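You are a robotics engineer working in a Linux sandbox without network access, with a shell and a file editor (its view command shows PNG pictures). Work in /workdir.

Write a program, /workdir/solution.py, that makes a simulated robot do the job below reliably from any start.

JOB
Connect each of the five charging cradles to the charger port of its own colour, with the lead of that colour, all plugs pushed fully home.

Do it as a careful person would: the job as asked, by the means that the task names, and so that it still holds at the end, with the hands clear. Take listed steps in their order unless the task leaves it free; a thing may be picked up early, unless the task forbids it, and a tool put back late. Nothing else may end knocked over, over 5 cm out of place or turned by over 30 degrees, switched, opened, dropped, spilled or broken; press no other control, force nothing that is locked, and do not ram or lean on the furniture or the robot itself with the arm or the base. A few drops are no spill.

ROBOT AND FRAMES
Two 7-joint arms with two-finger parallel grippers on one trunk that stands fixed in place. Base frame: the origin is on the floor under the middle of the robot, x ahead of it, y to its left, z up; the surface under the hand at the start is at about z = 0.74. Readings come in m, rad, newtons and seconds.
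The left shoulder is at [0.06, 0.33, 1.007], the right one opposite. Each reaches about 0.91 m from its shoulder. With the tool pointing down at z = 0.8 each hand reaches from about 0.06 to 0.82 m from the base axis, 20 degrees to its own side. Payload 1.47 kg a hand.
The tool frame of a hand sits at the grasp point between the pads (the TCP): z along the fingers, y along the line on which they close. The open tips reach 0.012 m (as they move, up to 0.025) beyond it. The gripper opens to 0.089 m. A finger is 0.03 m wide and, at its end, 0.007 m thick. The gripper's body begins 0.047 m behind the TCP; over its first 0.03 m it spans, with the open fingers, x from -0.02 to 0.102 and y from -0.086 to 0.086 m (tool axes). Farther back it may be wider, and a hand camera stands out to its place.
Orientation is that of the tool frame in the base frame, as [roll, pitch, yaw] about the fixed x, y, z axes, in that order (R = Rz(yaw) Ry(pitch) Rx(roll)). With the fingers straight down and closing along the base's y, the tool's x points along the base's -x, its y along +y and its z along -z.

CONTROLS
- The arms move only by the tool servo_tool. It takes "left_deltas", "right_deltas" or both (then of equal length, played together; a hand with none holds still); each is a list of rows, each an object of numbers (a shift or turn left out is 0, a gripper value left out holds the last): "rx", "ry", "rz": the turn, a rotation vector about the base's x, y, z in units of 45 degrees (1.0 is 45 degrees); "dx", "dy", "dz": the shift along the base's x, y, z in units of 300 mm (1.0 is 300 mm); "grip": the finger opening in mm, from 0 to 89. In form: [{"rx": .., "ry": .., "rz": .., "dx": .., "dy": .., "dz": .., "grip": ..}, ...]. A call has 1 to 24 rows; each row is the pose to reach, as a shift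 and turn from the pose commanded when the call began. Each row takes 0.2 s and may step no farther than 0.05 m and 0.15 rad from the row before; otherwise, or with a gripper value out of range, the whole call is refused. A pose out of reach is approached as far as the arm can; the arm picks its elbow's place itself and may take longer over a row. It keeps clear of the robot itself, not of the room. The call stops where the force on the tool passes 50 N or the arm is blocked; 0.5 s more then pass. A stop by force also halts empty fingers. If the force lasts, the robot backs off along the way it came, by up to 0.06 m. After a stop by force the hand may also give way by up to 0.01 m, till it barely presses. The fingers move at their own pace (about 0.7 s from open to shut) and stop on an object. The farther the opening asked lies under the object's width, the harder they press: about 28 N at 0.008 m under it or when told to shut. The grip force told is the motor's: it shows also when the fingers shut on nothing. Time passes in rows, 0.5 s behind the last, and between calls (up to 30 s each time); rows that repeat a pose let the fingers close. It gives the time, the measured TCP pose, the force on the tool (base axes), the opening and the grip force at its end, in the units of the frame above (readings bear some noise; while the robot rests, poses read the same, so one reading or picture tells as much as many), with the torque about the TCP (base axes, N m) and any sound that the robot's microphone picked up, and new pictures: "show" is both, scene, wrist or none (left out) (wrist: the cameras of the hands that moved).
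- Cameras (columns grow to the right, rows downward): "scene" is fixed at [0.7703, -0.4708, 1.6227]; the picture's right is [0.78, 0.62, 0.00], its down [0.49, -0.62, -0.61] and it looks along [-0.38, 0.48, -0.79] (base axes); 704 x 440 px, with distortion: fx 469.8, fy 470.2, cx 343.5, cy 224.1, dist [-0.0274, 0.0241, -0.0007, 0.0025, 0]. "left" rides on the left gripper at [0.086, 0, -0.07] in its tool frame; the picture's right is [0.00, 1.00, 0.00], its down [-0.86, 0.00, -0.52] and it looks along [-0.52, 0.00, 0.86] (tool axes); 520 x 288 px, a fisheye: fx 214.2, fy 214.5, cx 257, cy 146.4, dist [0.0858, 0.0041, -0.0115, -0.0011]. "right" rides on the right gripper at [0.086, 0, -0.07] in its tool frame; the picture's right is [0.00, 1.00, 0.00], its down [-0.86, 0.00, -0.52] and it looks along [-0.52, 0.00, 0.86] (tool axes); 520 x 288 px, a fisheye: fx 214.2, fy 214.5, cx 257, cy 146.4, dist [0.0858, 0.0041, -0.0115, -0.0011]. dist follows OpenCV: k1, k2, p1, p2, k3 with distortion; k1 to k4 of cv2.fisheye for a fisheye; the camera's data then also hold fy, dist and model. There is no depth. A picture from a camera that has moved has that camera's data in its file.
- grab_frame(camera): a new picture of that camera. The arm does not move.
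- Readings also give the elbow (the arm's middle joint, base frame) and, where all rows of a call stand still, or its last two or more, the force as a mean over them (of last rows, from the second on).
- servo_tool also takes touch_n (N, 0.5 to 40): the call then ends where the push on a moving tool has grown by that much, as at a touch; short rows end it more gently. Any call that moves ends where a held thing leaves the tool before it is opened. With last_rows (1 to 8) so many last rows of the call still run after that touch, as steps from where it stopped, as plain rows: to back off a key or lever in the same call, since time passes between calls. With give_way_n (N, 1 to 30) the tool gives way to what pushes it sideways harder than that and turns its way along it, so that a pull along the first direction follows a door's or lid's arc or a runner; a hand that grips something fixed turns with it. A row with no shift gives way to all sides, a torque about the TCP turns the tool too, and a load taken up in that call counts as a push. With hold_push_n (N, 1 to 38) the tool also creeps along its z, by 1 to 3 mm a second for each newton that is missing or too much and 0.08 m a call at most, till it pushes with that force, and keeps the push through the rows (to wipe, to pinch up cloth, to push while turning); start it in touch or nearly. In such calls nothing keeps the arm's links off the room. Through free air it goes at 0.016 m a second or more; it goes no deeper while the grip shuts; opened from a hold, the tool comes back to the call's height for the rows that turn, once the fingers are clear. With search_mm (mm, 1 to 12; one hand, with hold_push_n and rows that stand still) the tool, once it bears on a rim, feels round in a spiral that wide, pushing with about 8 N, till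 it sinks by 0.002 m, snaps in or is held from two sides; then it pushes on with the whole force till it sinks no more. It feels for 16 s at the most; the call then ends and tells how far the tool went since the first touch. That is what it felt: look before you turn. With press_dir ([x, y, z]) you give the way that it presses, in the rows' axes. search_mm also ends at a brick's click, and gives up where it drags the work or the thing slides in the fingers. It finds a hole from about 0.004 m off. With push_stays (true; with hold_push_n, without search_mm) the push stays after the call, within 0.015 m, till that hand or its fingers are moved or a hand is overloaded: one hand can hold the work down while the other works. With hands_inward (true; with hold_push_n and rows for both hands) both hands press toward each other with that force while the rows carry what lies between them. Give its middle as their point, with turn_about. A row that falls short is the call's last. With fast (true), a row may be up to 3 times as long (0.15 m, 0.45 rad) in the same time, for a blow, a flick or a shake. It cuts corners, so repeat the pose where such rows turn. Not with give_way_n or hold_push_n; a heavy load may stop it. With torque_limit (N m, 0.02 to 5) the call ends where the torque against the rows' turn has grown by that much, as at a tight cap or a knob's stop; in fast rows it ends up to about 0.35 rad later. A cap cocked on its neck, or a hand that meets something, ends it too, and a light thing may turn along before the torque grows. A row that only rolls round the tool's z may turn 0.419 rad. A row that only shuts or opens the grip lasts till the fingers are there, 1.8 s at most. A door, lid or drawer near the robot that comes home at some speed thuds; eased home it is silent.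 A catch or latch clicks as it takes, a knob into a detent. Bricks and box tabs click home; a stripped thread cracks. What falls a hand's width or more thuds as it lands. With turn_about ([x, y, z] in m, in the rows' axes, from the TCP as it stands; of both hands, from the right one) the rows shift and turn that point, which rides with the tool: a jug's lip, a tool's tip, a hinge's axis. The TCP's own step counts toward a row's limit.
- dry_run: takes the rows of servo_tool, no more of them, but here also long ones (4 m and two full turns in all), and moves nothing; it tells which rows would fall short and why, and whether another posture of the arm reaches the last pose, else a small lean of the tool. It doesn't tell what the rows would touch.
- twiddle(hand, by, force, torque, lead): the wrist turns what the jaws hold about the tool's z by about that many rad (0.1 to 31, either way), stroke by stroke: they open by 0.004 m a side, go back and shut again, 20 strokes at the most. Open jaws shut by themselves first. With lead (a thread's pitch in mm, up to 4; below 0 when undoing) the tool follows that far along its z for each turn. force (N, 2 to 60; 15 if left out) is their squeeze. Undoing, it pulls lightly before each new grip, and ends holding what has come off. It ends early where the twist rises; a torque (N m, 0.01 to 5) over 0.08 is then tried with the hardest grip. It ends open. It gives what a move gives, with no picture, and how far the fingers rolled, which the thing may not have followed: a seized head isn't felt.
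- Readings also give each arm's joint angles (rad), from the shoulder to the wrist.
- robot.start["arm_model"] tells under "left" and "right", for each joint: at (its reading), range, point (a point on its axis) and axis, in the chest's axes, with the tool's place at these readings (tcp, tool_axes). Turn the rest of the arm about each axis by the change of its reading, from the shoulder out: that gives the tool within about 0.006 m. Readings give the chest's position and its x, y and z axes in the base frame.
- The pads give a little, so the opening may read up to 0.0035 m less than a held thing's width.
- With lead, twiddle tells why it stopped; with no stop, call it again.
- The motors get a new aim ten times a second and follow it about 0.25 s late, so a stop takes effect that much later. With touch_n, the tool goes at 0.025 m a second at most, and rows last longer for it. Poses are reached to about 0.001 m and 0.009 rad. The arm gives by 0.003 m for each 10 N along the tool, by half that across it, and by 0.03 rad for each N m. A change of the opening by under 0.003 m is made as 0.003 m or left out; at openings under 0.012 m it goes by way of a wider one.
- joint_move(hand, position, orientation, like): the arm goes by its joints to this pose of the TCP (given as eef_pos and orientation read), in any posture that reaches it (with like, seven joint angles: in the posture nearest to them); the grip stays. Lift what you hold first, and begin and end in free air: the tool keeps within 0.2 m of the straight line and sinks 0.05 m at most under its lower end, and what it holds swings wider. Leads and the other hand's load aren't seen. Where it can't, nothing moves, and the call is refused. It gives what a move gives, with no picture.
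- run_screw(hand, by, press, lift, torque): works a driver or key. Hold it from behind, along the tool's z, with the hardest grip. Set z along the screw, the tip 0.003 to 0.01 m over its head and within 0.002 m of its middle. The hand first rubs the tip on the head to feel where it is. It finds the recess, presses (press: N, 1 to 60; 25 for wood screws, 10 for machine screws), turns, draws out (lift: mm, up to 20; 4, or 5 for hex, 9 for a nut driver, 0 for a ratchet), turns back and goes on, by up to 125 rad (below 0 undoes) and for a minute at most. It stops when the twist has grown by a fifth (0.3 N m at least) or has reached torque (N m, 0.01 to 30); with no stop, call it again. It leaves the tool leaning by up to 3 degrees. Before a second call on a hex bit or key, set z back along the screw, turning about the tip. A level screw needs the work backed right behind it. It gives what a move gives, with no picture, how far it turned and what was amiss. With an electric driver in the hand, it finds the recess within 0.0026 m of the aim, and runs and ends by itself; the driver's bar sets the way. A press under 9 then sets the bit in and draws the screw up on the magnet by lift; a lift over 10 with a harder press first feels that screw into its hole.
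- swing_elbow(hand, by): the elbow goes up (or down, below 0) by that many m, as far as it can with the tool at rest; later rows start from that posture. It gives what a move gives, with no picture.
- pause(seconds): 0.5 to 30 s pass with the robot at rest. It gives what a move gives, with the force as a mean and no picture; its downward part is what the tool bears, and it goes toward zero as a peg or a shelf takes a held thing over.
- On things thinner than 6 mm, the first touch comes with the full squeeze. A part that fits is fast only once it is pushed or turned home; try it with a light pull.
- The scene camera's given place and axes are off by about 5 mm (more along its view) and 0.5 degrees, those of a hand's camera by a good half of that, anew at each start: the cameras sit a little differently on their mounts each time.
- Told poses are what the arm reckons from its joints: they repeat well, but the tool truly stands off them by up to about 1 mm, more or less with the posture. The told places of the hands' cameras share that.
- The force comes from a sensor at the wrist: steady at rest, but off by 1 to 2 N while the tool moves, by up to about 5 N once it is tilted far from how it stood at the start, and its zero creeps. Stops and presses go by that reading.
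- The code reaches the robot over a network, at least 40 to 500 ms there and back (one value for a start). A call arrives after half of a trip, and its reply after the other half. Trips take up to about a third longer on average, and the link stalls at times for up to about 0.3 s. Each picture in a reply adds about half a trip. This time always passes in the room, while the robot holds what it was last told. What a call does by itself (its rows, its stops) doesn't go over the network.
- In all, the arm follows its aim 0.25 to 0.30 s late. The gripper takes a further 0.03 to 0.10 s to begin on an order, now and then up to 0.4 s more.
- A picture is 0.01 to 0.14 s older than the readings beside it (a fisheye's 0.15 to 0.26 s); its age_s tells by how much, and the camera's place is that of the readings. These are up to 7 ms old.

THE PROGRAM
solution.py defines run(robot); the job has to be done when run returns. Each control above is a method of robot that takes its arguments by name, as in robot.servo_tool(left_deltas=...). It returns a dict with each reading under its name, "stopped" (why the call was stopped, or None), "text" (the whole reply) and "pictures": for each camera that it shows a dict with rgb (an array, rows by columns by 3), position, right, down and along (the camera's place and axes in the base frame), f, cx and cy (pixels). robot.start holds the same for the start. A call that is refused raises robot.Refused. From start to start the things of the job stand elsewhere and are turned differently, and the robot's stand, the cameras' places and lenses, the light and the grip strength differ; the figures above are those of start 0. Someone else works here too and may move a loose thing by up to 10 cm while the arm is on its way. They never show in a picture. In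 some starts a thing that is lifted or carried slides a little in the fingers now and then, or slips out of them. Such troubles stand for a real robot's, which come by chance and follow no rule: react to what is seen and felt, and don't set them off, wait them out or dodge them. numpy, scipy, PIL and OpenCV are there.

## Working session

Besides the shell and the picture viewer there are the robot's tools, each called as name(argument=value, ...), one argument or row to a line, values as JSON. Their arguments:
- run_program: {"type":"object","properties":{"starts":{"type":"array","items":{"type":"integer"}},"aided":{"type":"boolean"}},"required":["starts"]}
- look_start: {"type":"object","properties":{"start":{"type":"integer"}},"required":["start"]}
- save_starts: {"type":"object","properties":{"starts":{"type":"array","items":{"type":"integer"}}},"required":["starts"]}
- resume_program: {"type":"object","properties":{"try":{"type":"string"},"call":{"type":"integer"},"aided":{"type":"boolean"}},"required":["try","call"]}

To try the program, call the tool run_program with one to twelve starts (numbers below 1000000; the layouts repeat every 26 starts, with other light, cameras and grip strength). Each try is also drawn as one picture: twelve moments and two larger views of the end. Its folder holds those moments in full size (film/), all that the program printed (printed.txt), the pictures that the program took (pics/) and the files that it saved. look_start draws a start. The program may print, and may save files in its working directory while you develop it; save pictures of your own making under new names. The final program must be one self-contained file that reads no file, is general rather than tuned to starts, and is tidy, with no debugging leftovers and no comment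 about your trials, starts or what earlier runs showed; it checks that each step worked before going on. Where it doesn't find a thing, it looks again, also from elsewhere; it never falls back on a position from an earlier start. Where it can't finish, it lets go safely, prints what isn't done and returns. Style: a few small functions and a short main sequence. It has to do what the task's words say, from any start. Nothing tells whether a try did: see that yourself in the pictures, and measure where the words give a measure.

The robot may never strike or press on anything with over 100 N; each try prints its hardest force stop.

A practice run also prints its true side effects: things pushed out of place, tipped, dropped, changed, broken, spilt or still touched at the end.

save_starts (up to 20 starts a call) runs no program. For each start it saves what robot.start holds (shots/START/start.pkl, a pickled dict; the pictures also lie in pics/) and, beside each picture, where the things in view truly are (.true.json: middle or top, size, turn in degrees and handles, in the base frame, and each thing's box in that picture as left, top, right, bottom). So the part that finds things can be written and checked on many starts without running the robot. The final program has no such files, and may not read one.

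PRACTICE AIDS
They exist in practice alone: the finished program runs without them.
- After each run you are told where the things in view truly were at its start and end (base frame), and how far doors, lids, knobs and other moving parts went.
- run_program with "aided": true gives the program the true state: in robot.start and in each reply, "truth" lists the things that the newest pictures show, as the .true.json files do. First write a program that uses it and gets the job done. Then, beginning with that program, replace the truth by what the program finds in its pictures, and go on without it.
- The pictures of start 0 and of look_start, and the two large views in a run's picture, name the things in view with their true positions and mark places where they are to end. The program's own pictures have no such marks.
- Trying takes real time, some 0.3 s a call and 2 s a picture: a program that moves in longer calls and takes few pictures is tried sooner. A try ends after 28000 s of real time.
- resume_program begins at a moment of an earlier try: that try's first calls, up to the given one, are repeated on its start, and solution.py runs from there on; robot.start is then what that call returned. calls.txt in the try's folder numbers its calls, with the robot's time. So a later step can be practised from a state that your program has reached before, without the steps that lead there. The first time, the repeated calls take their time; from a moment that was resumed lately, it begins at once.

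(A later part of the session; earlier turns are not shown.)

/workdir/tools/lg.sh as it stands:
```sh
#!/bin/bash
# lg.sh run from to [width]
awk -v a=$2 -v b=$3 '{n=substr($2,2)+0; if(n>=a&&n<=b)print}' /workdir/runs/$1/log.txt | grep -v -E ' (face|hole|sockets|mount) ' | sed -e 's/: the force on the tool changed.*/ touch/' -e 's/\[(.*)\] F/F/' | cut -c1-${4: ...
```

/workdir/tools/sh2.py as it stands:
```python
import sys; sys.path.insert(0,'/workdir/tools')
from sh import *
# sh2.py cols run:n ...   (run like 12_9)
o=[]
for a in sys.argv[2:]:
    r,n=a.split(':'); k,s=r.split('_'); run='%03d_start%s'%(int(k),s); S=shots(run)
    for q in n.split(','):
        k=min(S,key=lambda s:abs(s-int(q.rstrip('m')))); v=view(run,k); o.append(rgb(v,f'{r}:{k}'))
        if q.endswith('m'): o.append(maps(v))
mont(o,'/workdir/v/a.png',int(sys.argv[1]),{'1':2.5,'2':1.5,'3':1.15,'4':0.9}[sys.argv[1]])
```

View /workdir/v/b.png

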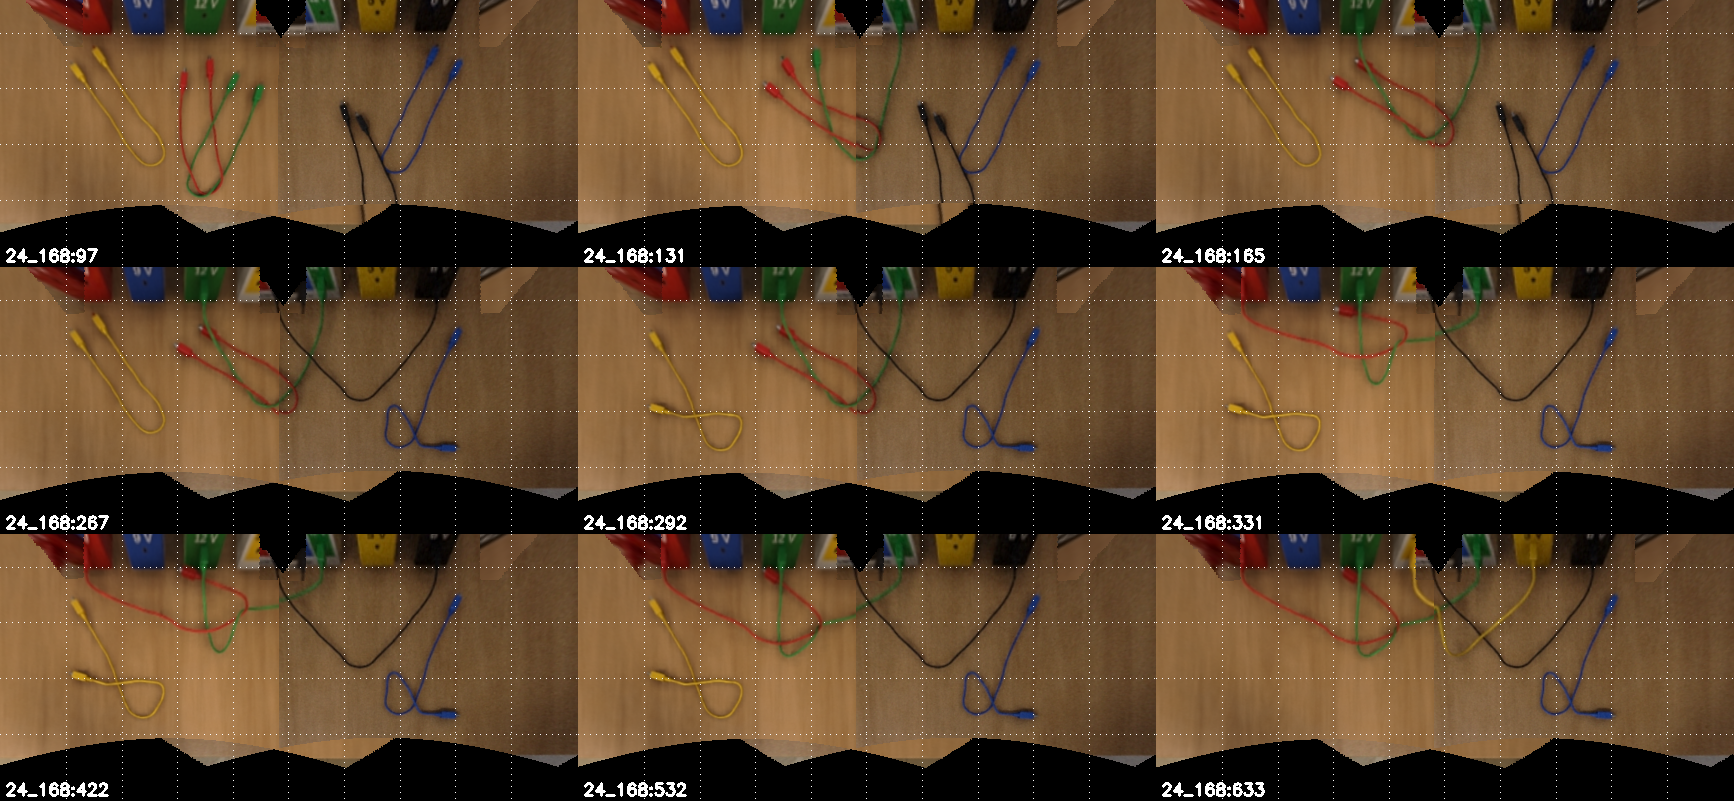

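View /workdir/v/a.png

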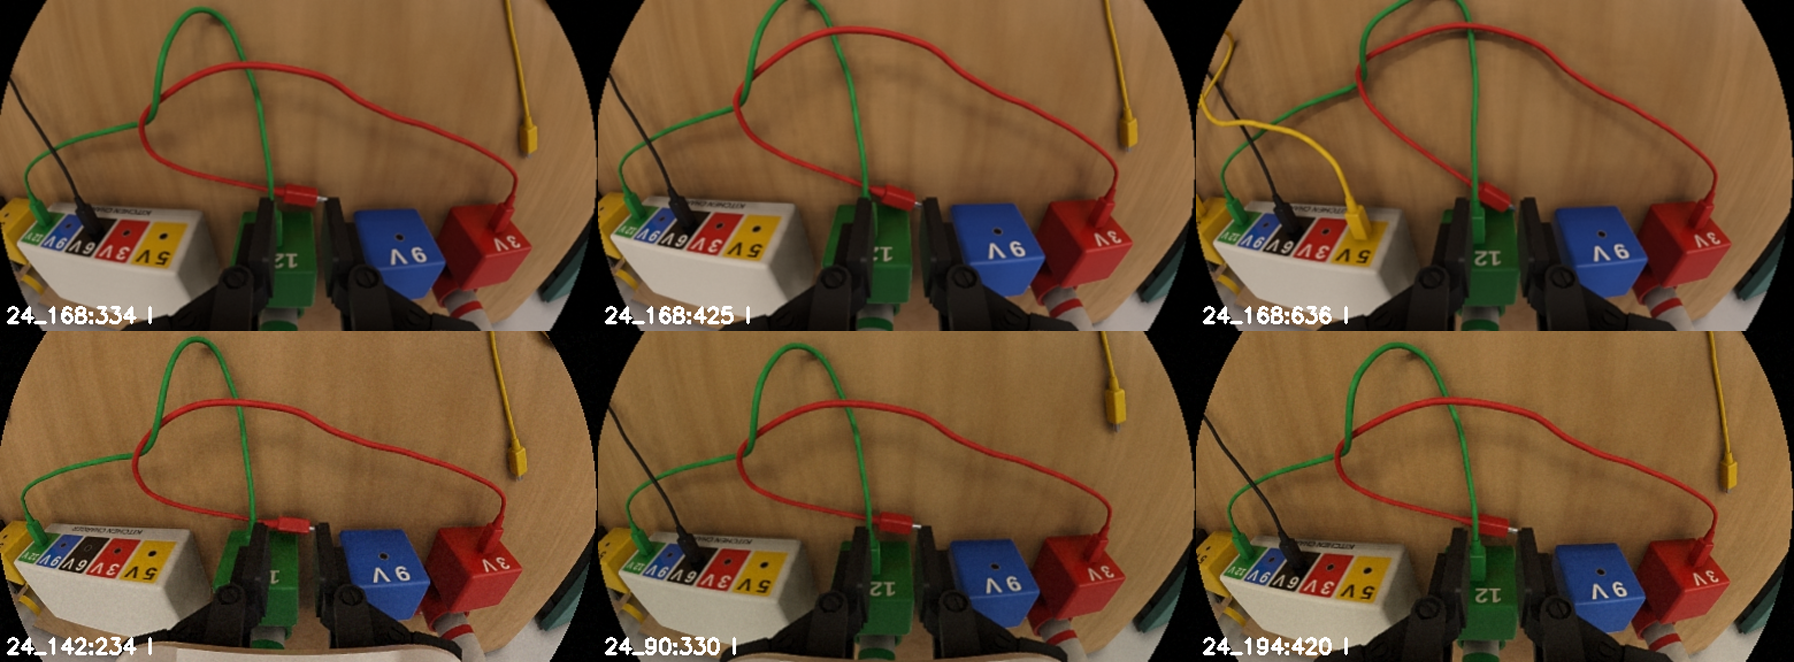

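```bash
cd /workdir; tools/lg.sh 024_start194 1030 2130 210 | grep -E "pick|inspect|beside" | cut -c1-210 | sed -e 's/tilt [0-9.]* yaw/yaw/; s/off \[[^]]*\]//; s/F \[[^]]*\]//'; python tools/sh2.py 3 24_194:1040,1143,1248,1342,1570,1720,1845,1982,2105
```

```text
1657.0 #1039 inspect right ['(0.3785 0.0499 -92d q0.88)'] | TRUE (0.6130 0.0720 0.776 0d t90) (0.3790 0.0500 0.752 -90d t64)
1681.4 #1054 pick 20 right yaw -92.0 flip False  w 0.0119  | INHAND [-0.2  0.5  5.1] dyaw -0 tilt 64 [0.3785 0.05   0.751 ]
1818.7 #1141 inspect right ['(0.4307 -0.2087 -81d q0.93)'] | TRUE (0.6130 0.0720 0.776 0d t90) (0.4308 -0.2089 0.750 -82d t70)
1839.4 #1154 pick 20 right yaw -81.0 flip False  w 0.0119  | INHAND [0.4 0.  4.8] dyaw 0 tilt 70 [ 0.4303 -0.2088  0.75  ]
1968.4 #1244 inspect right ['(0.3590 -0.1454 -93d q0.91)'] | TRUE (0.6130 0.0720 0.776 0d t90) (0.3591 -0.1450 0.751 -94d t66)
1978.4 #1251 pick 20 right yaw -93.0 flip False  w 0.0119  | INHAND [-0.2  0.4  5.3] dyaw 0 tilt 66 [ 0.3593 -0.145   0.751 ]
2112.1 #1340 inspect right ['(0.4617 -0.2390 -74d q0.91)'] | TRUE (0.6130 0.0720 0.776 0d t90) (0.4624 -0.2386 0.750 -75d t69)
2124.0 #1349 pick 20 right yaw -74.0 flip False  w 0.0119  | INHAND [-0.4  0.3  4. ] dyaw -0 tilt 69 [ 0.4616 -0.2385  0.75  ]
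2250.5 #1438 inspect right ['(0.3649 -0.1042 -50d q0.73)'] | TRUE (0.6130 0.0720 0.776 0d t90) (0.3613 -0.1049 0.755 -66d t54)
2265.5 #1447 beside right ['(0.3671 -0.1036 -14d q0.79)'] | TRUE (0.6130 0.0720 0.776 0d t90) (0.3613 -0.1049 0.755 -66d t54)
2280.6 #1455 beside right ['(0.3641 -0.1062 -85d q0.75)'] | TRUE (0.6130 0.0720 0.776 0d t90) (0.3613 -0.1049 0.755 -66d t54)
2285.9 #1459 inspect right ['(0.3651 -0.1043 -72d q0.84)'] | TRUE (0.6130 0.0720 0.776 0d t90) (0.3613 -0.1049 0.755 -66d t54)
2298.6 #1468 beside right ['(0.3627 -0.1038 -61d q0.67)'] | TRUE (0.6130 0.0720 0.776 0d t90) (0.3613 -0.1049 0.755 -66d t54)
2303.3 #1472 beside right ['(0.3655 -0.1014 -81d q0.87)'] | TRUE (0.6130 0.0720 0.776 0d t90) (0.3613 -0.1049 0.755 -66d t54)
2308.5 #1476 inspect right ['(0.3668 -0.1045 -33d q0.81)'] | TRUE (0.6130 0.0720 0.776 0d t90) (0.3613 -0.1049 0.755 -66d t54)
2322.1 #1484 beside right ['(0.3657 -0.1031 -12d q0.80)'] | TRUE (0.6130 0.0720 0.776 0d t90) (0.3613 -0.1049 0.755 -66d t54)
2337.5 #1492 beside right ['(0.3625 -0.1035 -79d q0.65)'] | TRUE (0.6130 0.0720 0.776 0d t90) (0.3613 -0.1049 0.755 -66d t54)
2353.0 #1504 pick 20 right yaw -33.0 flip False  w 0.0197  | INHAND [ 1.6 -9.4 -2.7] dyaw -35 tilt 59 [ 0.3629 -0.1131  0.754 ]
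2370.5 #1516 inspect right ['(0.3639 -0.1111 -61d q0.78)'] | TRUE (0.6130 0.0720 0.776 0d t90) (0.3622 -0.1113 0.754 -71d t56)
2386.3 #1525 beside right ['(0.3661 -0.1120 -30d q0.79)'] | TRUE (0.6130 0.0720 0.776 0d t90) (0.3622 -0.1113 0.754 -71d t56)
2401.5 #1533 beside right ['(0.3644 -0.1133 -88d q0.80)'] | TRUE (0.6130 0.0720 0.776 0d t90) (0.3622 -0.1113 0.754 -71d t56)
2421.2 #1544 pick 42 right yaw -68.0 flip False  w 0.0061  | INHAND [22.5 -2.  11.2] dyaw -11 tilt 57 [ 0.3575 -0.1138  0.754 ]
2462.3 #1567 inspect right ['(0.4124 -0.0703 -21d q0.78)'] | TRUE (0.6130 0.0720 0.776 0d t90) (0.4077 -0.0727 0.755 -48d t54)
2468.0 #1572 beside right ['(0.4122 -0.0691 7d q0.83)'] | TRUE (0.6130 0.0720 0.776 0d t90) (0.4077 -0.0727 0.755 -48d t54)
2481.5 #1580 beside right ['(0.4090 -0.0710 -63d q0.69)'] | TRUE (0.6130 0.0720 0.776 0d t90) (0.4077 -0.0727 0.755 -48d t54)
2493.3 #1588 inspect right ['(0.4095 -0.0713 -44d q0.79)'] | TRUE (0.6130 0.0720 0.776 0d t90) (0.4077 -0.0727 0.755 -48d t54)
2497.7 #1592 beside right ['(0.4133 -0.0698 -4d q0.79)'] | TRUE (0.6130 0.0720 0.776 0d t90) (0.4077 -0.0727 0.755 -48d t54)
2502.5 #1596 beside right ['(0.4118 -0.0704 -61d q0.84)'] | TRUE (0.6130 0.0720 0.776 0d t90) (0.4077 -0.0727 0.755 -48d t54)
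2507.5 #1600 inspect right ['(0.4130 -0.0704 -21d q0.79)'] | TRUE (0.6130 0.0720 0.776 0d t90) (0.4077 -0.0727 0.755 -48d t54)
2512.0 #1604 beside right ['(0.4123 -0.0689 6d q0.83)'] | TRUE (0.6130 0.0720 0.776 0d t90) (0.4077 -0.0727 0.755 -48d t54)
2516.9 #1608 beside right ['(0.4092 -0.0711 -64d q0.68)'] | TRUE (0.6130 0.0720 0.776 0d t90) (0.4077 -0.0727 0.755 -48d t54)
2527.0 #1615 pick 20 right yaw -21.0 flip False  w 0.0163  | INHAND [-0.2 -4.   8.2] dyaw -19 tilt 55 [ 0.411  -0.0744  0.754 ]
2668.5 #1713 inspect right ['(0.3971 -0.2227 -89d q0.85)'] | TRUE (0.6130 0.0720 0.776 0d t90) (0.3977 -0.2220 0.753 -87d t60)
2685.0 #1721 beside right ['(0.3964 -0.2240 -69d q0.75)'] | TRUE (0.6130 0.0720 0.776 0d t90) (0.3977 -0.2220 0.753 -87d t60)
2701.8 #1729 beside right ['(0.3958 -0.2232 -114d q0.85)'] | TRUE (0.6130 0.0720 0.776 0d t90) (0.3977 -0.2220 0.753 -87d t60)
2712.1 #1736 pick 20 right yaw -89.0 flip False  w 0.0119  | INHAND [-1.   0.3  7.3] dyaw 0 tilt 61 [ 0.3972 -0.222   0.753 ]
2862.5 #1841 inspect right ['(0.4429 -0.0352 -23d q0.82)'] | TRUE (0.6130 0.0720 0.776 0d t90) (0.4404 -0.0388 0.754 -17d t55)
2869.6 #1846 beside right ['(0.4400 -0.0381 -18d q0.72)'] | TRUE (0.6130 0.0720 0.776 0d t90) (0.4404 -0.0388 0.754 -17d t55)
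2874.4 #1850 beside right ['(0.4405 -0.0332 -31d q0.76)'] | TRUE (0.6130 0.0720 0.776 0d t90) (0.4404 -0.0388 0.754 -17d t55)
2880.1 #1854 inspect right ['(0.4438 -0.0353 12d q0.84)'] | TRUE (0.6130 0.0720 0.776 0d t90) (0.4404 -0.0388 0.754 -17d t55)
2884.5 #1858 beside right ['(0.4419 -0.0346 33d q0.89)'] | TRUE (0.6130 0.0720 0.776 0d t90) (0.4404 -0.0388 0.754 -17d t55)
2889.3 #1862 beside right ['(0.4412 -0.0378 -31d q0.66)'] | TRUE (0.6130 0.0720 0.776 0d t90) (0.4404 -0.0388 0.754 -17d t55)
2894.3 #1866 inspect right ['(0.4435 -0.0369 -16d q0.83)'] | TRUE (0.6130 0.0720 0.776 0d t90) (0.4404 -0.0388 0.754 -17d t55)
2898.8 #1870 beside right ['(0.4447 -0.0358 15d q0.77)'] | TRUE (0.6130 0.0720 0.776 0d t90) (0.4404 -0.0388 0.754 -17d t55)
2903.4 #1874 beside right ['(0.4429 -0.0352 -33d q0.83)'] | TRUE (0.6130 0.0720 0.776 0d t90) (0.4404 -0.0388 0.754 -17d t55)
2916.2 #1883 pick 20 right yaw -16.0 flip False  w 0.0119  | INHAND [ 5.  -0.4  9.2] dyaw -0 tilt 53 [ 0.4484 -0.0388  0.755 ]
3045.5 #1975 inspect right ['(0.3819 -0.1427 -57d q0.79)'] | TRUE (0.6130 0.0720 0.776 0d t90) (0.3801 -0.1430 0.754 -67d t56)
3059.8 #1983 beside right ['(0.3837 -0.1428 -26d q0.81)'] | TRUE (0.6130 0.0720 0.776 0d t90) (0.3801 -0.1430 0.754 -67d t56)
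3075.0 #1991 beside right ['(0.3826 -0.1436 -84d q0.80)'] | TRUE (0.6130 0.0720 0.776 0d t90) (0.3801 -0.1430 0.754 -67d t56)
3087.2 #2000 pick 20 right yaw -57.0 flip False  w 0.0119  | INHAND [-0.1  0.   7.8] dyaw 1 tilt 55 [ 0.3823 -0.1428  0.754 ]
3241.7 #2103 inspect right ['(0.4003 -0.0284 -41d q0.83)'] | TRUE (0.6130 0.0720 0.776 0d t90) (0.3970 -0.0314 0.755 -40d t54)
3248.0 #2108 beside right ['(0.3969 -0.0297 -34d q0.63)'] | TRUE (0.6130 0.0720 0.776 0d t90) (0.3970 -0.0314 0.755 -40d t54)
3254.4 #2112 beside right ['(0.3992 -0.0250 -50d q0.82)'] | TRUE (0.6130 0.0720 0.776 0d t90) (0.3970 -0.0314 0.755 -40d t54)
3259.7 #2116 inspect right ['(0.4019 -0.0281 -4d q0.80)'] | TRUE (0.6130 0.0720 0.776 0d t90) (0.3970 -0.0314 0.755 -40d t54)
3264.2 #2120 beside right ['(0.3999 -0.0273 17d q0.83)'] | TRUE (0.6130 0.0720 0.776 0d t90) (0.3970 -0.0314 0.755 -40d t54)
3278.3 #2128 beside right ['(0.3976 -0.0295 -52d q0.66)'] | TRUE (0.6130 0.0720 0.776 0d t90) (0.3970 -0.0314 0.755 -40d t54)
```

View /workdir/v/a.png

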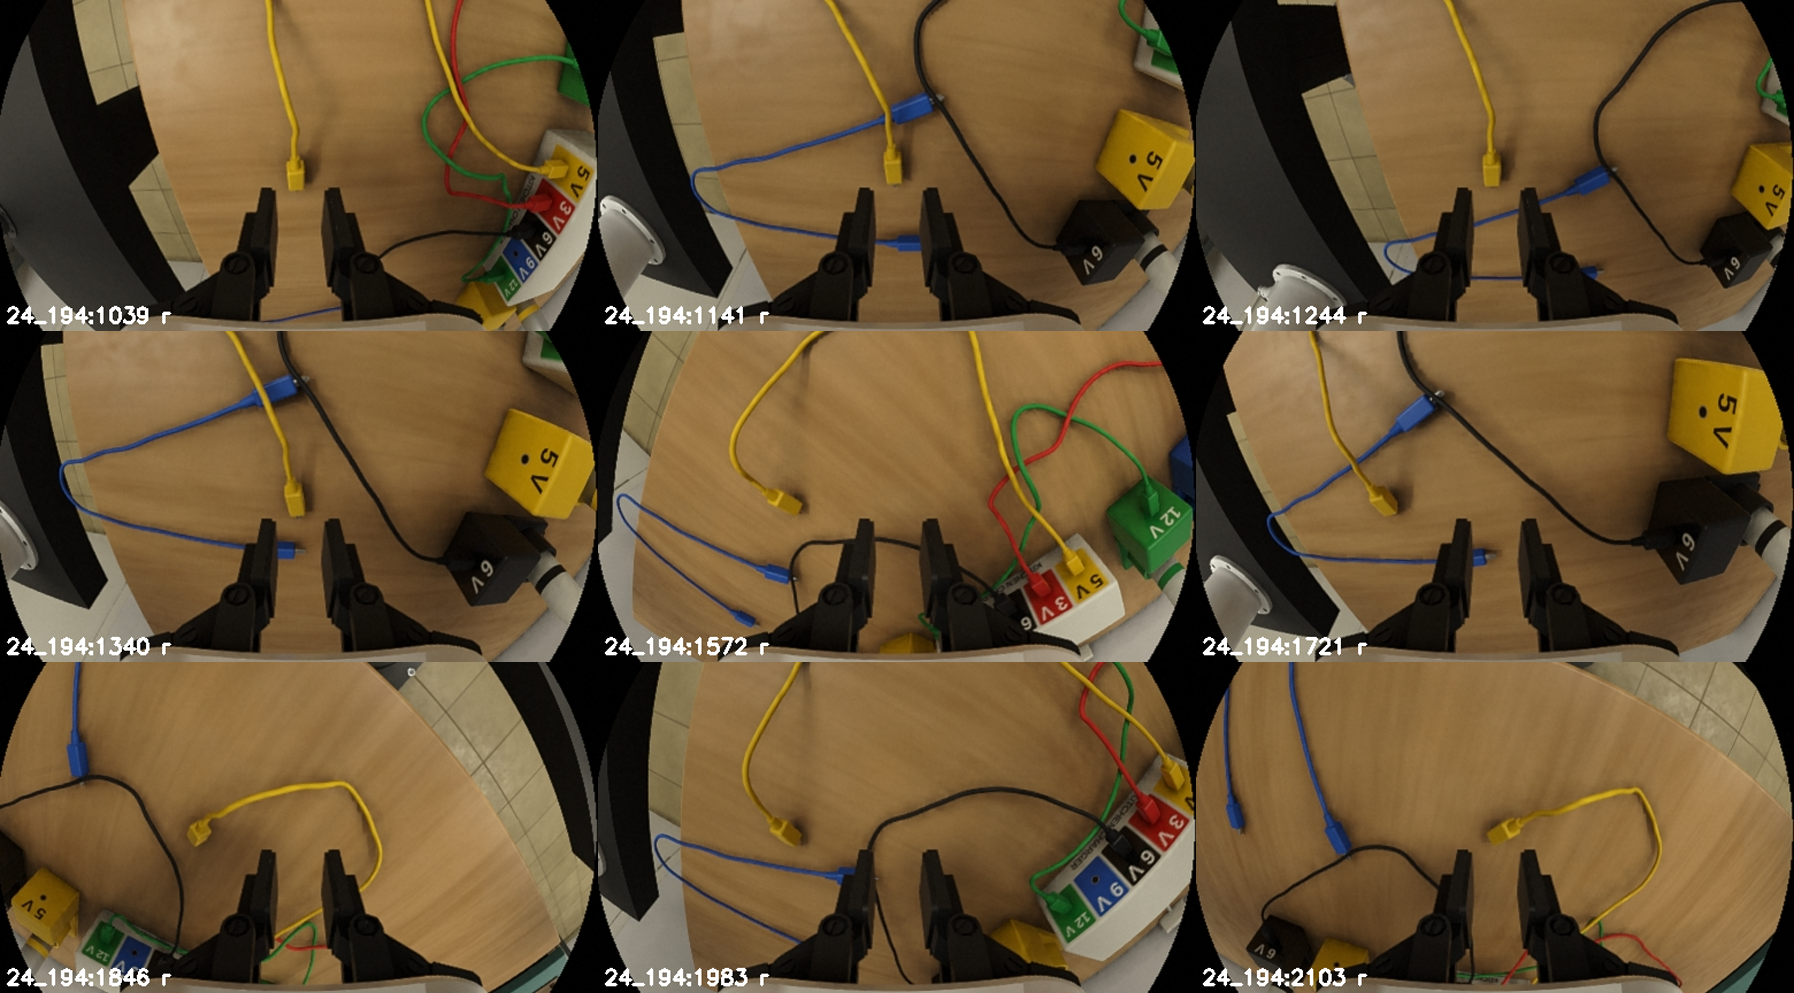

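```bash
cd /workdir; ls; ls tools; cat build.sh; wc -l main.py solution.py; ls runs | tail -15
```

```text
__pycache__
build.sh
main.py
pics
runs
shots
solution.py
start0
tools
v
__pycache__
cands.py
cands0.pkl
cands1.pkl
cands2.pkl
colstat.py
crops.py
dev.py
ed.py
edges.py
fan.py
fan2.py
fan3.py
feats.py
feats0.pkl
feats1.pkl
fing.py
fiteval.py
geo.py
glare.py
glare0.pkl
glare1.pkl
hard.py
hard0.pkl
hard1.pkl
hardres.py
hardview.py
holds.py
kin.py
lg.sh
lib.py
main_v1.py
main_v2.py
main_v3.py
main_v4.py
main_v5.py
main_v6.py
main_v7.py
mont.py
mounts.pkl
pin.py
res.py
resume.py
sh.py
sh2.py
t1.py
t2.py
t3.py
t4.py
t5.py
top.py
vis0.py
#!/bin/bash
cd /workdir; cat main.py tools/dev.py > solution.py; python -c "import solution"
  1095 main.py
  1193 solution.py
  2288 total
023_start128
023_start129
023_start142
024_start131
024_start132
024_start142
024_start146
024_start151
024_start154
024_start156
024_start168
024_start194
024_start60
024_start68
024_start90
```

```bash
cd /workdir; sed -n 1,380p main.py
```

```text
"""Connects each charging cradle to the charger port of its colour with the lead of that colour.

Lengths are in metres, angles in radians, forces in newtons.  A plug's place is the middle of the
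front face of its body, and its yaw is the way its barrel points.  A socket's name is (colour, kind).
"""
import itertools
from collections import Counter, namedtuple

import cv2
import numpy as np
from scipy.optimize import least_squares
from scipy.spatial.transform import Rotation

TABLE = 0.74
UP = np.array([0.0, 0.0, 1.0])
COLOURS = ("red", "green", "blue", "yellow", "black")
KINDS = ("cradle", "port")
TINTS = ((1.08, 0.34, 0.47), (0.26, 1.01, 0.73), (0.26, 0.65, 2.11), (1.31, 1.4, 0.38))  # RGB over the table's

PLUG_WIDTH, BODY, BARREL, RELIEF = 0.012, 0.024, 0.010, 0.012
PLUG_Z, SOCKET_Z = TABLE + PLUG_WIDTH / 2, TABLE + 0.036
SPAN = 0.39  # how far apart the plugs of a lead may be taken
FINGER_TIP, FINGER_HALF = 0.025, 0.015
PROTRUSION = 0.005  # of a held plug's body beyond the fingers
BY_BARREL, BY_BODY, BY_CORD = -0.018, PROTRUSION + FINGER_HALF, 0.06  # how far behind a plug's face the fingers hold
NARROW, OPENING, WIDE = 0.014, 0.024, 0.089
CORD = 0.004
HOVER, CARRY = 0.06, 0.075
MOST_MOVES, MOST_CHECKS = 70, 6
FAINT, LIKELY, SURE, SHARP = 0.35, 0.58, 0.7, 0.85  # qualities of the sighting of a plug
ROW_MARGINS = (0.002, -0.02)  # round the generous outline of the hand: the usual one, and a last resort
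TILTS = np.radians([0, 6, 12, 17])
ASKEW = 0.2  # by how much closing fingers may turn a plug
ARM_STIFFNESS = 2300.0
FULL_PUSH, FIRM_PUSH, TUG = 32.0, 18.0, 4.0
ELBOW_OUT = [-1.5, 0.6, 1.9, 2.0, -0.55, 1.3, -2.45]  # a posture from which no joint winds up over the table
AIMS = ((0, 0, 0), (0, 0, 0.2), (0, 0.0022, 0), (0, -0.0022, 0), (0.0028, 0, 0), (-0.0028, 0, 0), (0, 0, 0.1),
        (0, -0.0044, 0))  # corrections to try at a socket: sideways, upward, nose up

Shot = namedtuple("Shot", "position rotation width rgb")
Plug = namedtuple("Plug", "place yaw quality")
Hold = namedtuple("Hold", "back point yaw")
Grasp = namedtuple("Grasp", "arm place yaw tilt flipped back direct", defaults=(False, BY_BODY, False))
Move = namedtuple("Move", "colour plug socket homeward stop room_for", defaults=(None,))


# ---------------------------------------------------------------- geometry

def heading(yaw):
    return grid(np.cos(yaw), np.sin(yaw), 0.0)


def about_z(yaw):
    return Rotation.from_euler("z", yaw).as_matrix()


def wrap(angle):
    return (angle + np.pi) % (2 * np.pi) - np.pi


def distance(a, b):
    return np.linalg.norm(a - b)


def tool_rotation(yaw, tilt):
    """Fingers down and leaning by tilt towards yaw, with the camera behind them."""
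    return Rotation.from_euler("yz", [-tilt, yaw]).as_matrix() @ np.diag([-1.0, 1.0, -1.0])


def fingertip_clearance(tilt):
    """How far the fingertips stay over the table round a plug; upright ones pass over a cord beside it."""
    return np.interp(tilt, [0.1, 0.3], [CORD + 0.0003, 0.0012])


def tool_place(plug_place, yaw, tilt):
    """Where the TCP stands to hold a plug."""
    ahead = PROTRUSION + FINGER_HALF * np.cos(tilt) + FINGER_TIP * np.sin(tilt)
    above = fingertip_clearance(tilt) + FINGER_TIP * np.cos(tilt) + FINGER_HALF * np.sin(tilt) - PLUG_WIDTH / 2
    return plug_place - ahead * heading(yaw) + above * UP


def grid(x, y, z):
    return np.stack(np.broadcast_arrays(x, y, z), -1)


def box(xs, ys, zs):
    return np.array(list(itertools.product(xs, ys, zs)))


def cone(x0, r0, x1, r1):
    angles = np.arange(8) * np.pi / 4
    return np.vstack([grid(x, r * np.cos(angles), r * np.sin(angles)) for x, r in ((x0, r0), (x1, r1))])


PLUG_PARTS = (box((-BODY, 0), (-0.006, 0.006), (-0.006, 0.006)),
              cone(-BODY, 0.004, -BODY - RELIEF, 0.0027),
              cone(-BODY - RELIEF, 0.0019, -BODY - RELIEF - 0.01, 0.0019))


def placed(points, place, yaw):
    return place + points @ about_z(yaw).T


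def finger_parts(width):
    """The outline of both fingertips as convex parts, in the tool frame."""
    tip, half = (0.0209, width / 2) if width < 0.05 else (0.0088, width / 2 - 0.0006)
    layers = ((0.014, 0, 0.0013, -0.0007), (0.0163, 0.0013, 0.0067, 0), (0.0085, 0.0013, 0.0135, 0.009))
    return [box((-x, x), (side * (half + inner), side * (half + outer)), (tip - short, -0.03))
            for side in (1, -1) for x, inner, outer, short in layers]


def hand_parts(width):
    """Convex parts that generously enclose the fingers and their links, in the tool frame."""
    half, tip = width / 2, np.interp(width, [0.03, 0.06, WIDE], [0.0235, 0.019, 0.011])
    return [part for side in (1, -1) for part in (
        box((-0.017, 0.0175), (side * (half - 0.0007), side * (half + 0.008)), (tip, -0.03)),
        box((-0.01, 0.01), (side * half, side * (half + 0.015)), (tip - 0.008, -0.03)),
        np.vstack([box((-0.02, 0.02), (side * half, side * (half + 0.022)), (tip - 0.04,)),
                   box((-0.02, 0.02), (side * half, side * (half + 0.06)), (tip - 0.06,))]),
        box((-0.025, 0.02), (0, side * 0.07), (-0.046, -0.05)))]


# ---------------------------------------------------------------- pictures

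def soft(depth, blur):
    return 0.5 + 0.5 * np.tanh(depth / blur)


def ramp(values, low, high):
    return np.clip((values - low) / (high - low), 0, 1)


def colour_maps(ratio):
    """For each lead colour, how much of it (0 to 1) each pixel shows; ratio is the picture over the table's colour."""
    maps, errors = [], []
    for tint in TINTS:
        mix = np.array([tint, np.ones(3)])
        parts = np.maximum(ratio @ np.linalg.pinv(mix), [0, -0.3])
        light = parts.sum(2)
        errors.append(np.linalg.norm(ratio - parts @ mix, axis=2))
        maps.append(ramp(parts[..., 0] / np.maximum(light, 0.6), 0.15, 0.85) * ramp(light, 0.35, 0.5))
    maps = np.array(maps) * (errors == np.min(errors, 0))
    maps[COLOURS.index("yellow")] *= ramp(ratio[..., 1], 0.55, 0.8)
    maps[COLOURS.index("blue")] *= ramp(ratio[..., 2], 0.7, 1.0)
    brightness = np.float32((ratio * [1, 1, 0.6]).max(2))
    around = np.clip(cv2.morphologyEx(cv2.blur(brightness, (5, 5)), cv2.MORPH_CLOSE, np.ones((27, 27))), 0.55, 1)
    black = ramp(brightness / around, 0.78, 0.36) * ramp(cv2.dilate(maps.max(0), np.ones((3, 3))), 0.4, 0.1)
    return dict(zip(COLOURS, np.float32([*maps, black])))


class Camera:
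    """A hand's fisheye: its lens and its mount in the tool frame."""

    def __init__(self, picture, position, rotation):
        self.place = (picture["position"] - position) @ rotation
        self.axes = np.array([picture[axis] for axis in ("right", "down", "along")]) @ rotation
        self.focal, self.centre = np.array([picture["f"], picture["fy"]]), np.array([picture["cx"], picture["cy"]])
        self.bend = [*picture["dist"][::-1], 1]
        rows, columns = picture["rgb"].shape[:2]
        flat = (grid(np.arange(columns), np.arange(rows)[:, None], 0)[..., :2] - self.centre) / self.focal
        radius = np.linalg.norm(flat, axis=2, keepdims=True) + 1e-9
        angles = np.linspace(0, 1.25, 500)
        angle = np.interp(radius, angles * np.polyval(self.bend, angles ** 2), angles)
        self.rays = np.concatenate([flat / radius * np.sin(angle), np.cos(angle)], 2)
        self.lit = angle[..., 0] < 1.08

    def project(self, points):
        radius = np.linalg.norm(points[..., :2], axis=-1, keepdims=True) + 1e-12
        angle = np.arctan2(radius, points[..., 2:])
        bent = angle * np.polyval(self.bend, np.minimum(angle, 1.25) ** 2)
        return self.centre + self.focal * points[..., :2] * bent / radius

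    def depth_inside(self, parts, place, axes, rays):
        """By how many pixels each ray lies within the outline of convex parts, seen from this place and axes."""
        depths = []
        for part in parts:
            part = (part - place) @ axes.T
            hull = part[cv2.convexHull(np.float32(1000 * part[:, :2] / part[:, 2:]), returnPoints=False)[:, 0]]
            normals = np.cross(hull, np.roll(hull, -1, 0))
            depths.append((rays @ (normals / np.linalg.norm(normals, axis=1, keepdims=True)).T).min(-1))
        return np.max(depths, 0) * self.focal[0]

    def calibrate(self, shot_pairs):
        """Corrects the mount till the fingers show where they are; the shots of a pair share one opening."""
        def mount(change):
            return self.place + change[:3] / 1000, Rotation.from_rotvec(change[3:] / 100).as_matrix() @ self.axes

        def misfit(change, blur):
            errors = [soft(self.depth_inside(parts, *mount(change), rays), blur) - dark for parts, rays, dark in samples]
            return np.concatenate([*errors, change[:3] * 0.25, change[3:] * 4])

        samples, change = [], np.zeros(6)
        for pair in shot_pairs:
            parts, brightness = finger_parts(pair[0].width), np.max([shot.rgb for shot in pair], (0, 3))
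            depth = self.depth_inside(parts, self.place, self.axes, self.rays)
            tips = np.arange(len(depth))[:, None] < np.nonzero(depth > 0)[0].min() + 42
            finger = np.median(brightness[tips & (depth > 5)])
            behind = np.maximum(cv2.dilate(cv2.blur(brightness, (3, 3)), np.ones((5, 5))), 2.2 * finger + 1)
            near = tips & (abs(depth) < 12)
            samples.append((parts, self.rays[near], ramp((behind - brightness) / (behind - finger), 0.19, 0.81)[near]))
        for blur in (4, 2, 0.8):
            change = least_squares(misfit, change, args=(blur,), loss="cauchy", f_scale=0.3, max_nfev=15).x
        self.place, self.axes = mount(change)
        log("mount", change.round(1))


class View:
    """A hand camera's picture, placed in the base frame."""

    def __init__(self, camera, shot):
        self.camera, self.rgb = camera, shot.rgb
        self.position, self.axes = shot.position + shot.rotation @ camera.place, camera.axes @ shot.rotation.T
        hand = camera.depth_inside(hand_parts(shot.width), camera.place, camera.axes, camera.rays) > 0
        self.clear = np.float32(camera.lit & ~hand)
        table = grid(np.arange(0.36, 0.7, 0.003)[:, None], np.arange(-0.55, 0.55, 0.003), TABLE)
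        pixels = self.sample(self.rgb, table)[self.sample(self.clear, table) > 0.99]
        wood = np.median(pixels[pixels[:, 0] >= 1.3 * pixels[:, 2]], axis=0)
        self.colours = {name: found * self.clear for name, found in colour_maps(self.rgb / wood).items()}

    def sample(self, image, points):
        pixels = self.camera.project((points - self.position) @ self.axes.T)
        return cv2.remap(image, np.float32(pixels), None, cv2.INTER_LINEAR)

    def depth_inside(self, parts, window):
        return self.camera.depth_inside(parts, self.position, self.axes, self.camera.rays[window])

    def pixel_size(self, point):
        return distance(point, self.position) / self.camera.focal[0]

    def window(self, point, radius):
        """The indices of the pixels round a point."""
        away = distance(point, self.position)
        near = self.camera.rays @ (self.axes @ (point - self.position)) > away * np.cos(radius / away)
        return np.nonzero(near * self.clear)


# ---------------------------------------------------------------- arms

class Arm:
    def __init__(self, robot, name):
        self.robot, self.name, self.side = robot, name, 1 if name == "left" else -1
        self.shoulder = np.array([0.06, 0.33 * self.side, 1.007])
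        self.yaw, self.shut, self.heard_pop = 0.0, False, False
        self.read(robot.start)
        self.camera = Camera(robot.start["pictures"][name], self.position, self.rotation)
        self.sockets = {}

    def read(self, reply):
        self.position = np.array(reply[f"{self.name}_eef_pos"])
        self.rotation = Rotation.from_euler("xyz", reply[f"{self.name}_orientation"]).as_matrix()
        self.force, self.width = np.array(reply[f"{self.name}_force"]), reply[f"{self.name}_width"]
        self.yaw += wrap(np.arctan2(-self.rotation[0, 1], self.rotation[1, 1]) - self.yaw)
        self.tilt = np.arcsin(-self.rotation[2, 0])
        self.stopped, self.snapped = bool(reply["stopped"]), "snap" in reply["text"]
        self.joints = reply[f"{self.name}_joint angles"]
        self.heard_pop |= "pop" in reply["text"]

    def servo(self, steps, grip=None, **options):
        """Plays (shift, turn) steps, each counted from the pose now commanded."""
        rows = [dict(zip(("dx", "dy", "dz", "rx", "ry", "rz"), map(float, [*shift / 0.3, *turn / (np.pi / 4)])))
                for shift, turn in steps]
        if grip is not None:
            rows[0]["grip"], self.shut = float(1000 * grip), grip == 0
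        self.read(self.robot.servo_tool(**{f"{self.name}_deltas": rows}, **options))

    def shift(self, by, pace=0.02, **options):
        count = int(np.clip(np.ceil(np.linalg.norm(by) / pace), 1, 24))
        self.servo([(by * (i + 1) / count, np.zeros(3)) for i in range(count)], **options)

    def grip(self, width):
        self.shift(np.zeros(3), grip=width)

    def go(self, place, yaw=None, tilt=None, pace=0.045, **options):
        """Goes straight to a pose and tells whether it got there."""
        goal = np.array([*place, self.yaw if yaw is None else yaw, self.tilt if tilt is None else tilt])
        for _ in range(6):
            way = goal - [*self.position, self.yaw, self.tilt]
            count = int(max(np.linalg.norm(way[:3]) / pace, np.linalg.norm(way[3:]) / 0.13)) + 1
            turns = [tool_rotation(*(goal - way * (1 - (i + 1) / count))[3:]) @ self.rotation.T for i in range(min(count, 20))]
            self.servo([(way[:3] * (i + 1) / count, Rotation.from_matrix(turn).as_rotvec()) for i, turn in enumerate(turns)],
                       **options)
            if self.stopped or count <= 20:
                break
        return not self.stopped and distance(self.position, place) < 0.006 and abs(self.yaw - goal[3]) < 0.06

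    def wound_up(self):
        """Whether the arm has drifted into a posture in which a joint soon comes to its end."""
        return self.joints[1] < 0.1 or max(abs(self.joints[0]), abs(self.joints[2])) > 2.65

    def unwind(self):
        """Takes the arm, high over the table, into the posture with its elbow out if it has left that."""
        for x in (0.45, 0.5, 0.55):
            if not self.wound_up():
                return
            before = self.joints
            self.rise(TABLE + 0.28)
            self.go(np.array([x, self.side * max(self.side * self.position[1], 0.25), TABLE + 0.28]), 0, 0)
            try:
                if x > 0.45:
                    self.read(self.robot.swing_elbow(hand=self.name, by=0.1))
                self.read(self.robot.joint_move(hand=self.name, position=self.position.tolist(), like=ELBOW_OUT,
                                                orientation=Rotation.from_matrix(self.rotation).as_euler("xyz").tolist()))
            except self.robot.Refused as refusal:
                log("refused", refusal)
                continue
            log("unwind", self.name, before, self.joints)

    def settle_at(self, place, yaw, tilt):
        for _ in range(3):
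            self.read(self.robot.pause(seconds=0.5))
            if abs(self.position - place).max() < 0.0006 or not self.go(place, yaw, tilt, pace=0.005):
                break

    def rise(self, height):
        if self.position[2] < height - 0.01:
            self.shift((height - self.position[2]) * UP, pace=0.03)

    def photograph(self):
        self.read(self.robot.pause(seconds=0.6))
        rgb = self.robot.grab_frame(camera=self.name)["pictures"][self.name]["rgb"]
        return Shot(self.position, self.rotation, self.width, np.float32(rgb))

    def look(self):
        return View(self.camera, self.photograph())

    def nearest_yaw(self, place, yaw):
        """The yaw nearest to this one that the wrist can take there."""
        way = place - self.shoulder
        middle = np.arctan2(way[1], way[0]) + self.side * np.radians(70)
        return middle + np.clip(wrap(yaw - middle), *np.radians([-105, 105]))

    def reaches(self, plug_place, yaw, tilt):
        along = tool_rotation(yaw, tilt)[:, 2]
        wrist = tool_place(plug_place, yaw, tilt) - 0.247 * along - self.shoulder
        stretch = np.hypot(wrist @ along, np.linalg.norm(np.cross(wrist, along)) - 0.076)
        return 0.2 < stretch < 0.615 and abs(self.nearest_yaw(plug_place, yaw) - yaw) < 0.03

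    def tilt_for(self, *poses):
        """The least tilt at which the hand holds a plug at each of these (place, yaw), or None."""
        return next((tilt for tilt in TILTS if all(self.reaches(*pose, tilt) for pose in poses)), None)

    def go_with(self, plug_place, yaw, tilt, **options):
        """Goes to where the hand holds a plug of this place and yaw."""
        return self.go(tool_place(plug_place, yaw, tilt), yaw, tilt, **options)


# ---------------------------------------------------------------- finding the sockets

def face_template(half_width, low, high, zs, framed):
    ys = abs(np.arange(-20, 21) * 0.002)
    inside = (ys < half_width) & (zs > low) & (zs < high)
    around = (ys < half_width + 0.006) & (zs > low - 0.008) & (zs < high + 0.006 * framed) & ~inside
    return np.float32(inside / inside.sum() - around / around.sum())


def find_faces(views):
    """Rough places of the sockets, from the coloured cradle fronts and port labels."""
    xs, ys, zs = np.arange(0.5, 0.85, 0.004), np.arange(-0.65, 0.65, 0.002), np.arange(-0.007, 0.075, 0.002)[:, None]
    templates = {"cradle": face_template(0.029, 0, 0.062, zs, False), "port": face_template(0.016, 0.019, 0.066, zs, True)}
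    layers = [np.dstack([*(ramp(view.colours[colour], 0.45, 0.8) for colour in COLOURS), view.clear]) for view in views]
    scores = {name: [] for name in itertools.product(COLOURS, KINDS)}
    for x in xs:
        shown = sum(view.sample(layer, grid(x, ys, TABLE + zs)) / (0.01 + (ys[:, None] - view.position[1]) ** 2) ** 2
                    for view, layer in zip(views, layers))
        for colour, kind in scores:
            share = np.float32(shown[..., COLOURS.index(colour)] / (shown[..., -1] + 1e-6))
            scores[colour, kind].append(cv2.matchTemplate(share, templates[kind], cv2.TM_CCORR)[0])
    ys = ys[20:-20]
    charger = np.median([ys[np.max(scores[colour, "port"], 0).argmax()] for colour in COLOURS])
    found = {}
    for name, score in scores.items():
        score = np.array(score) * ((abs(ys - charger) < 0.11) == (name[1] == "port"))
        row, column = np.unravel_index(score.argmax(), score.shape)
        log("face", name, score.max().round(2), xs[row].round(3), ys[column].round(3), quiet=True)
        if score.max() > 0.3:
            found[name] = np.array([xs[row], ys[column], SOCKET_Z])
    return found


def find_hole(view, colour, guess):
```

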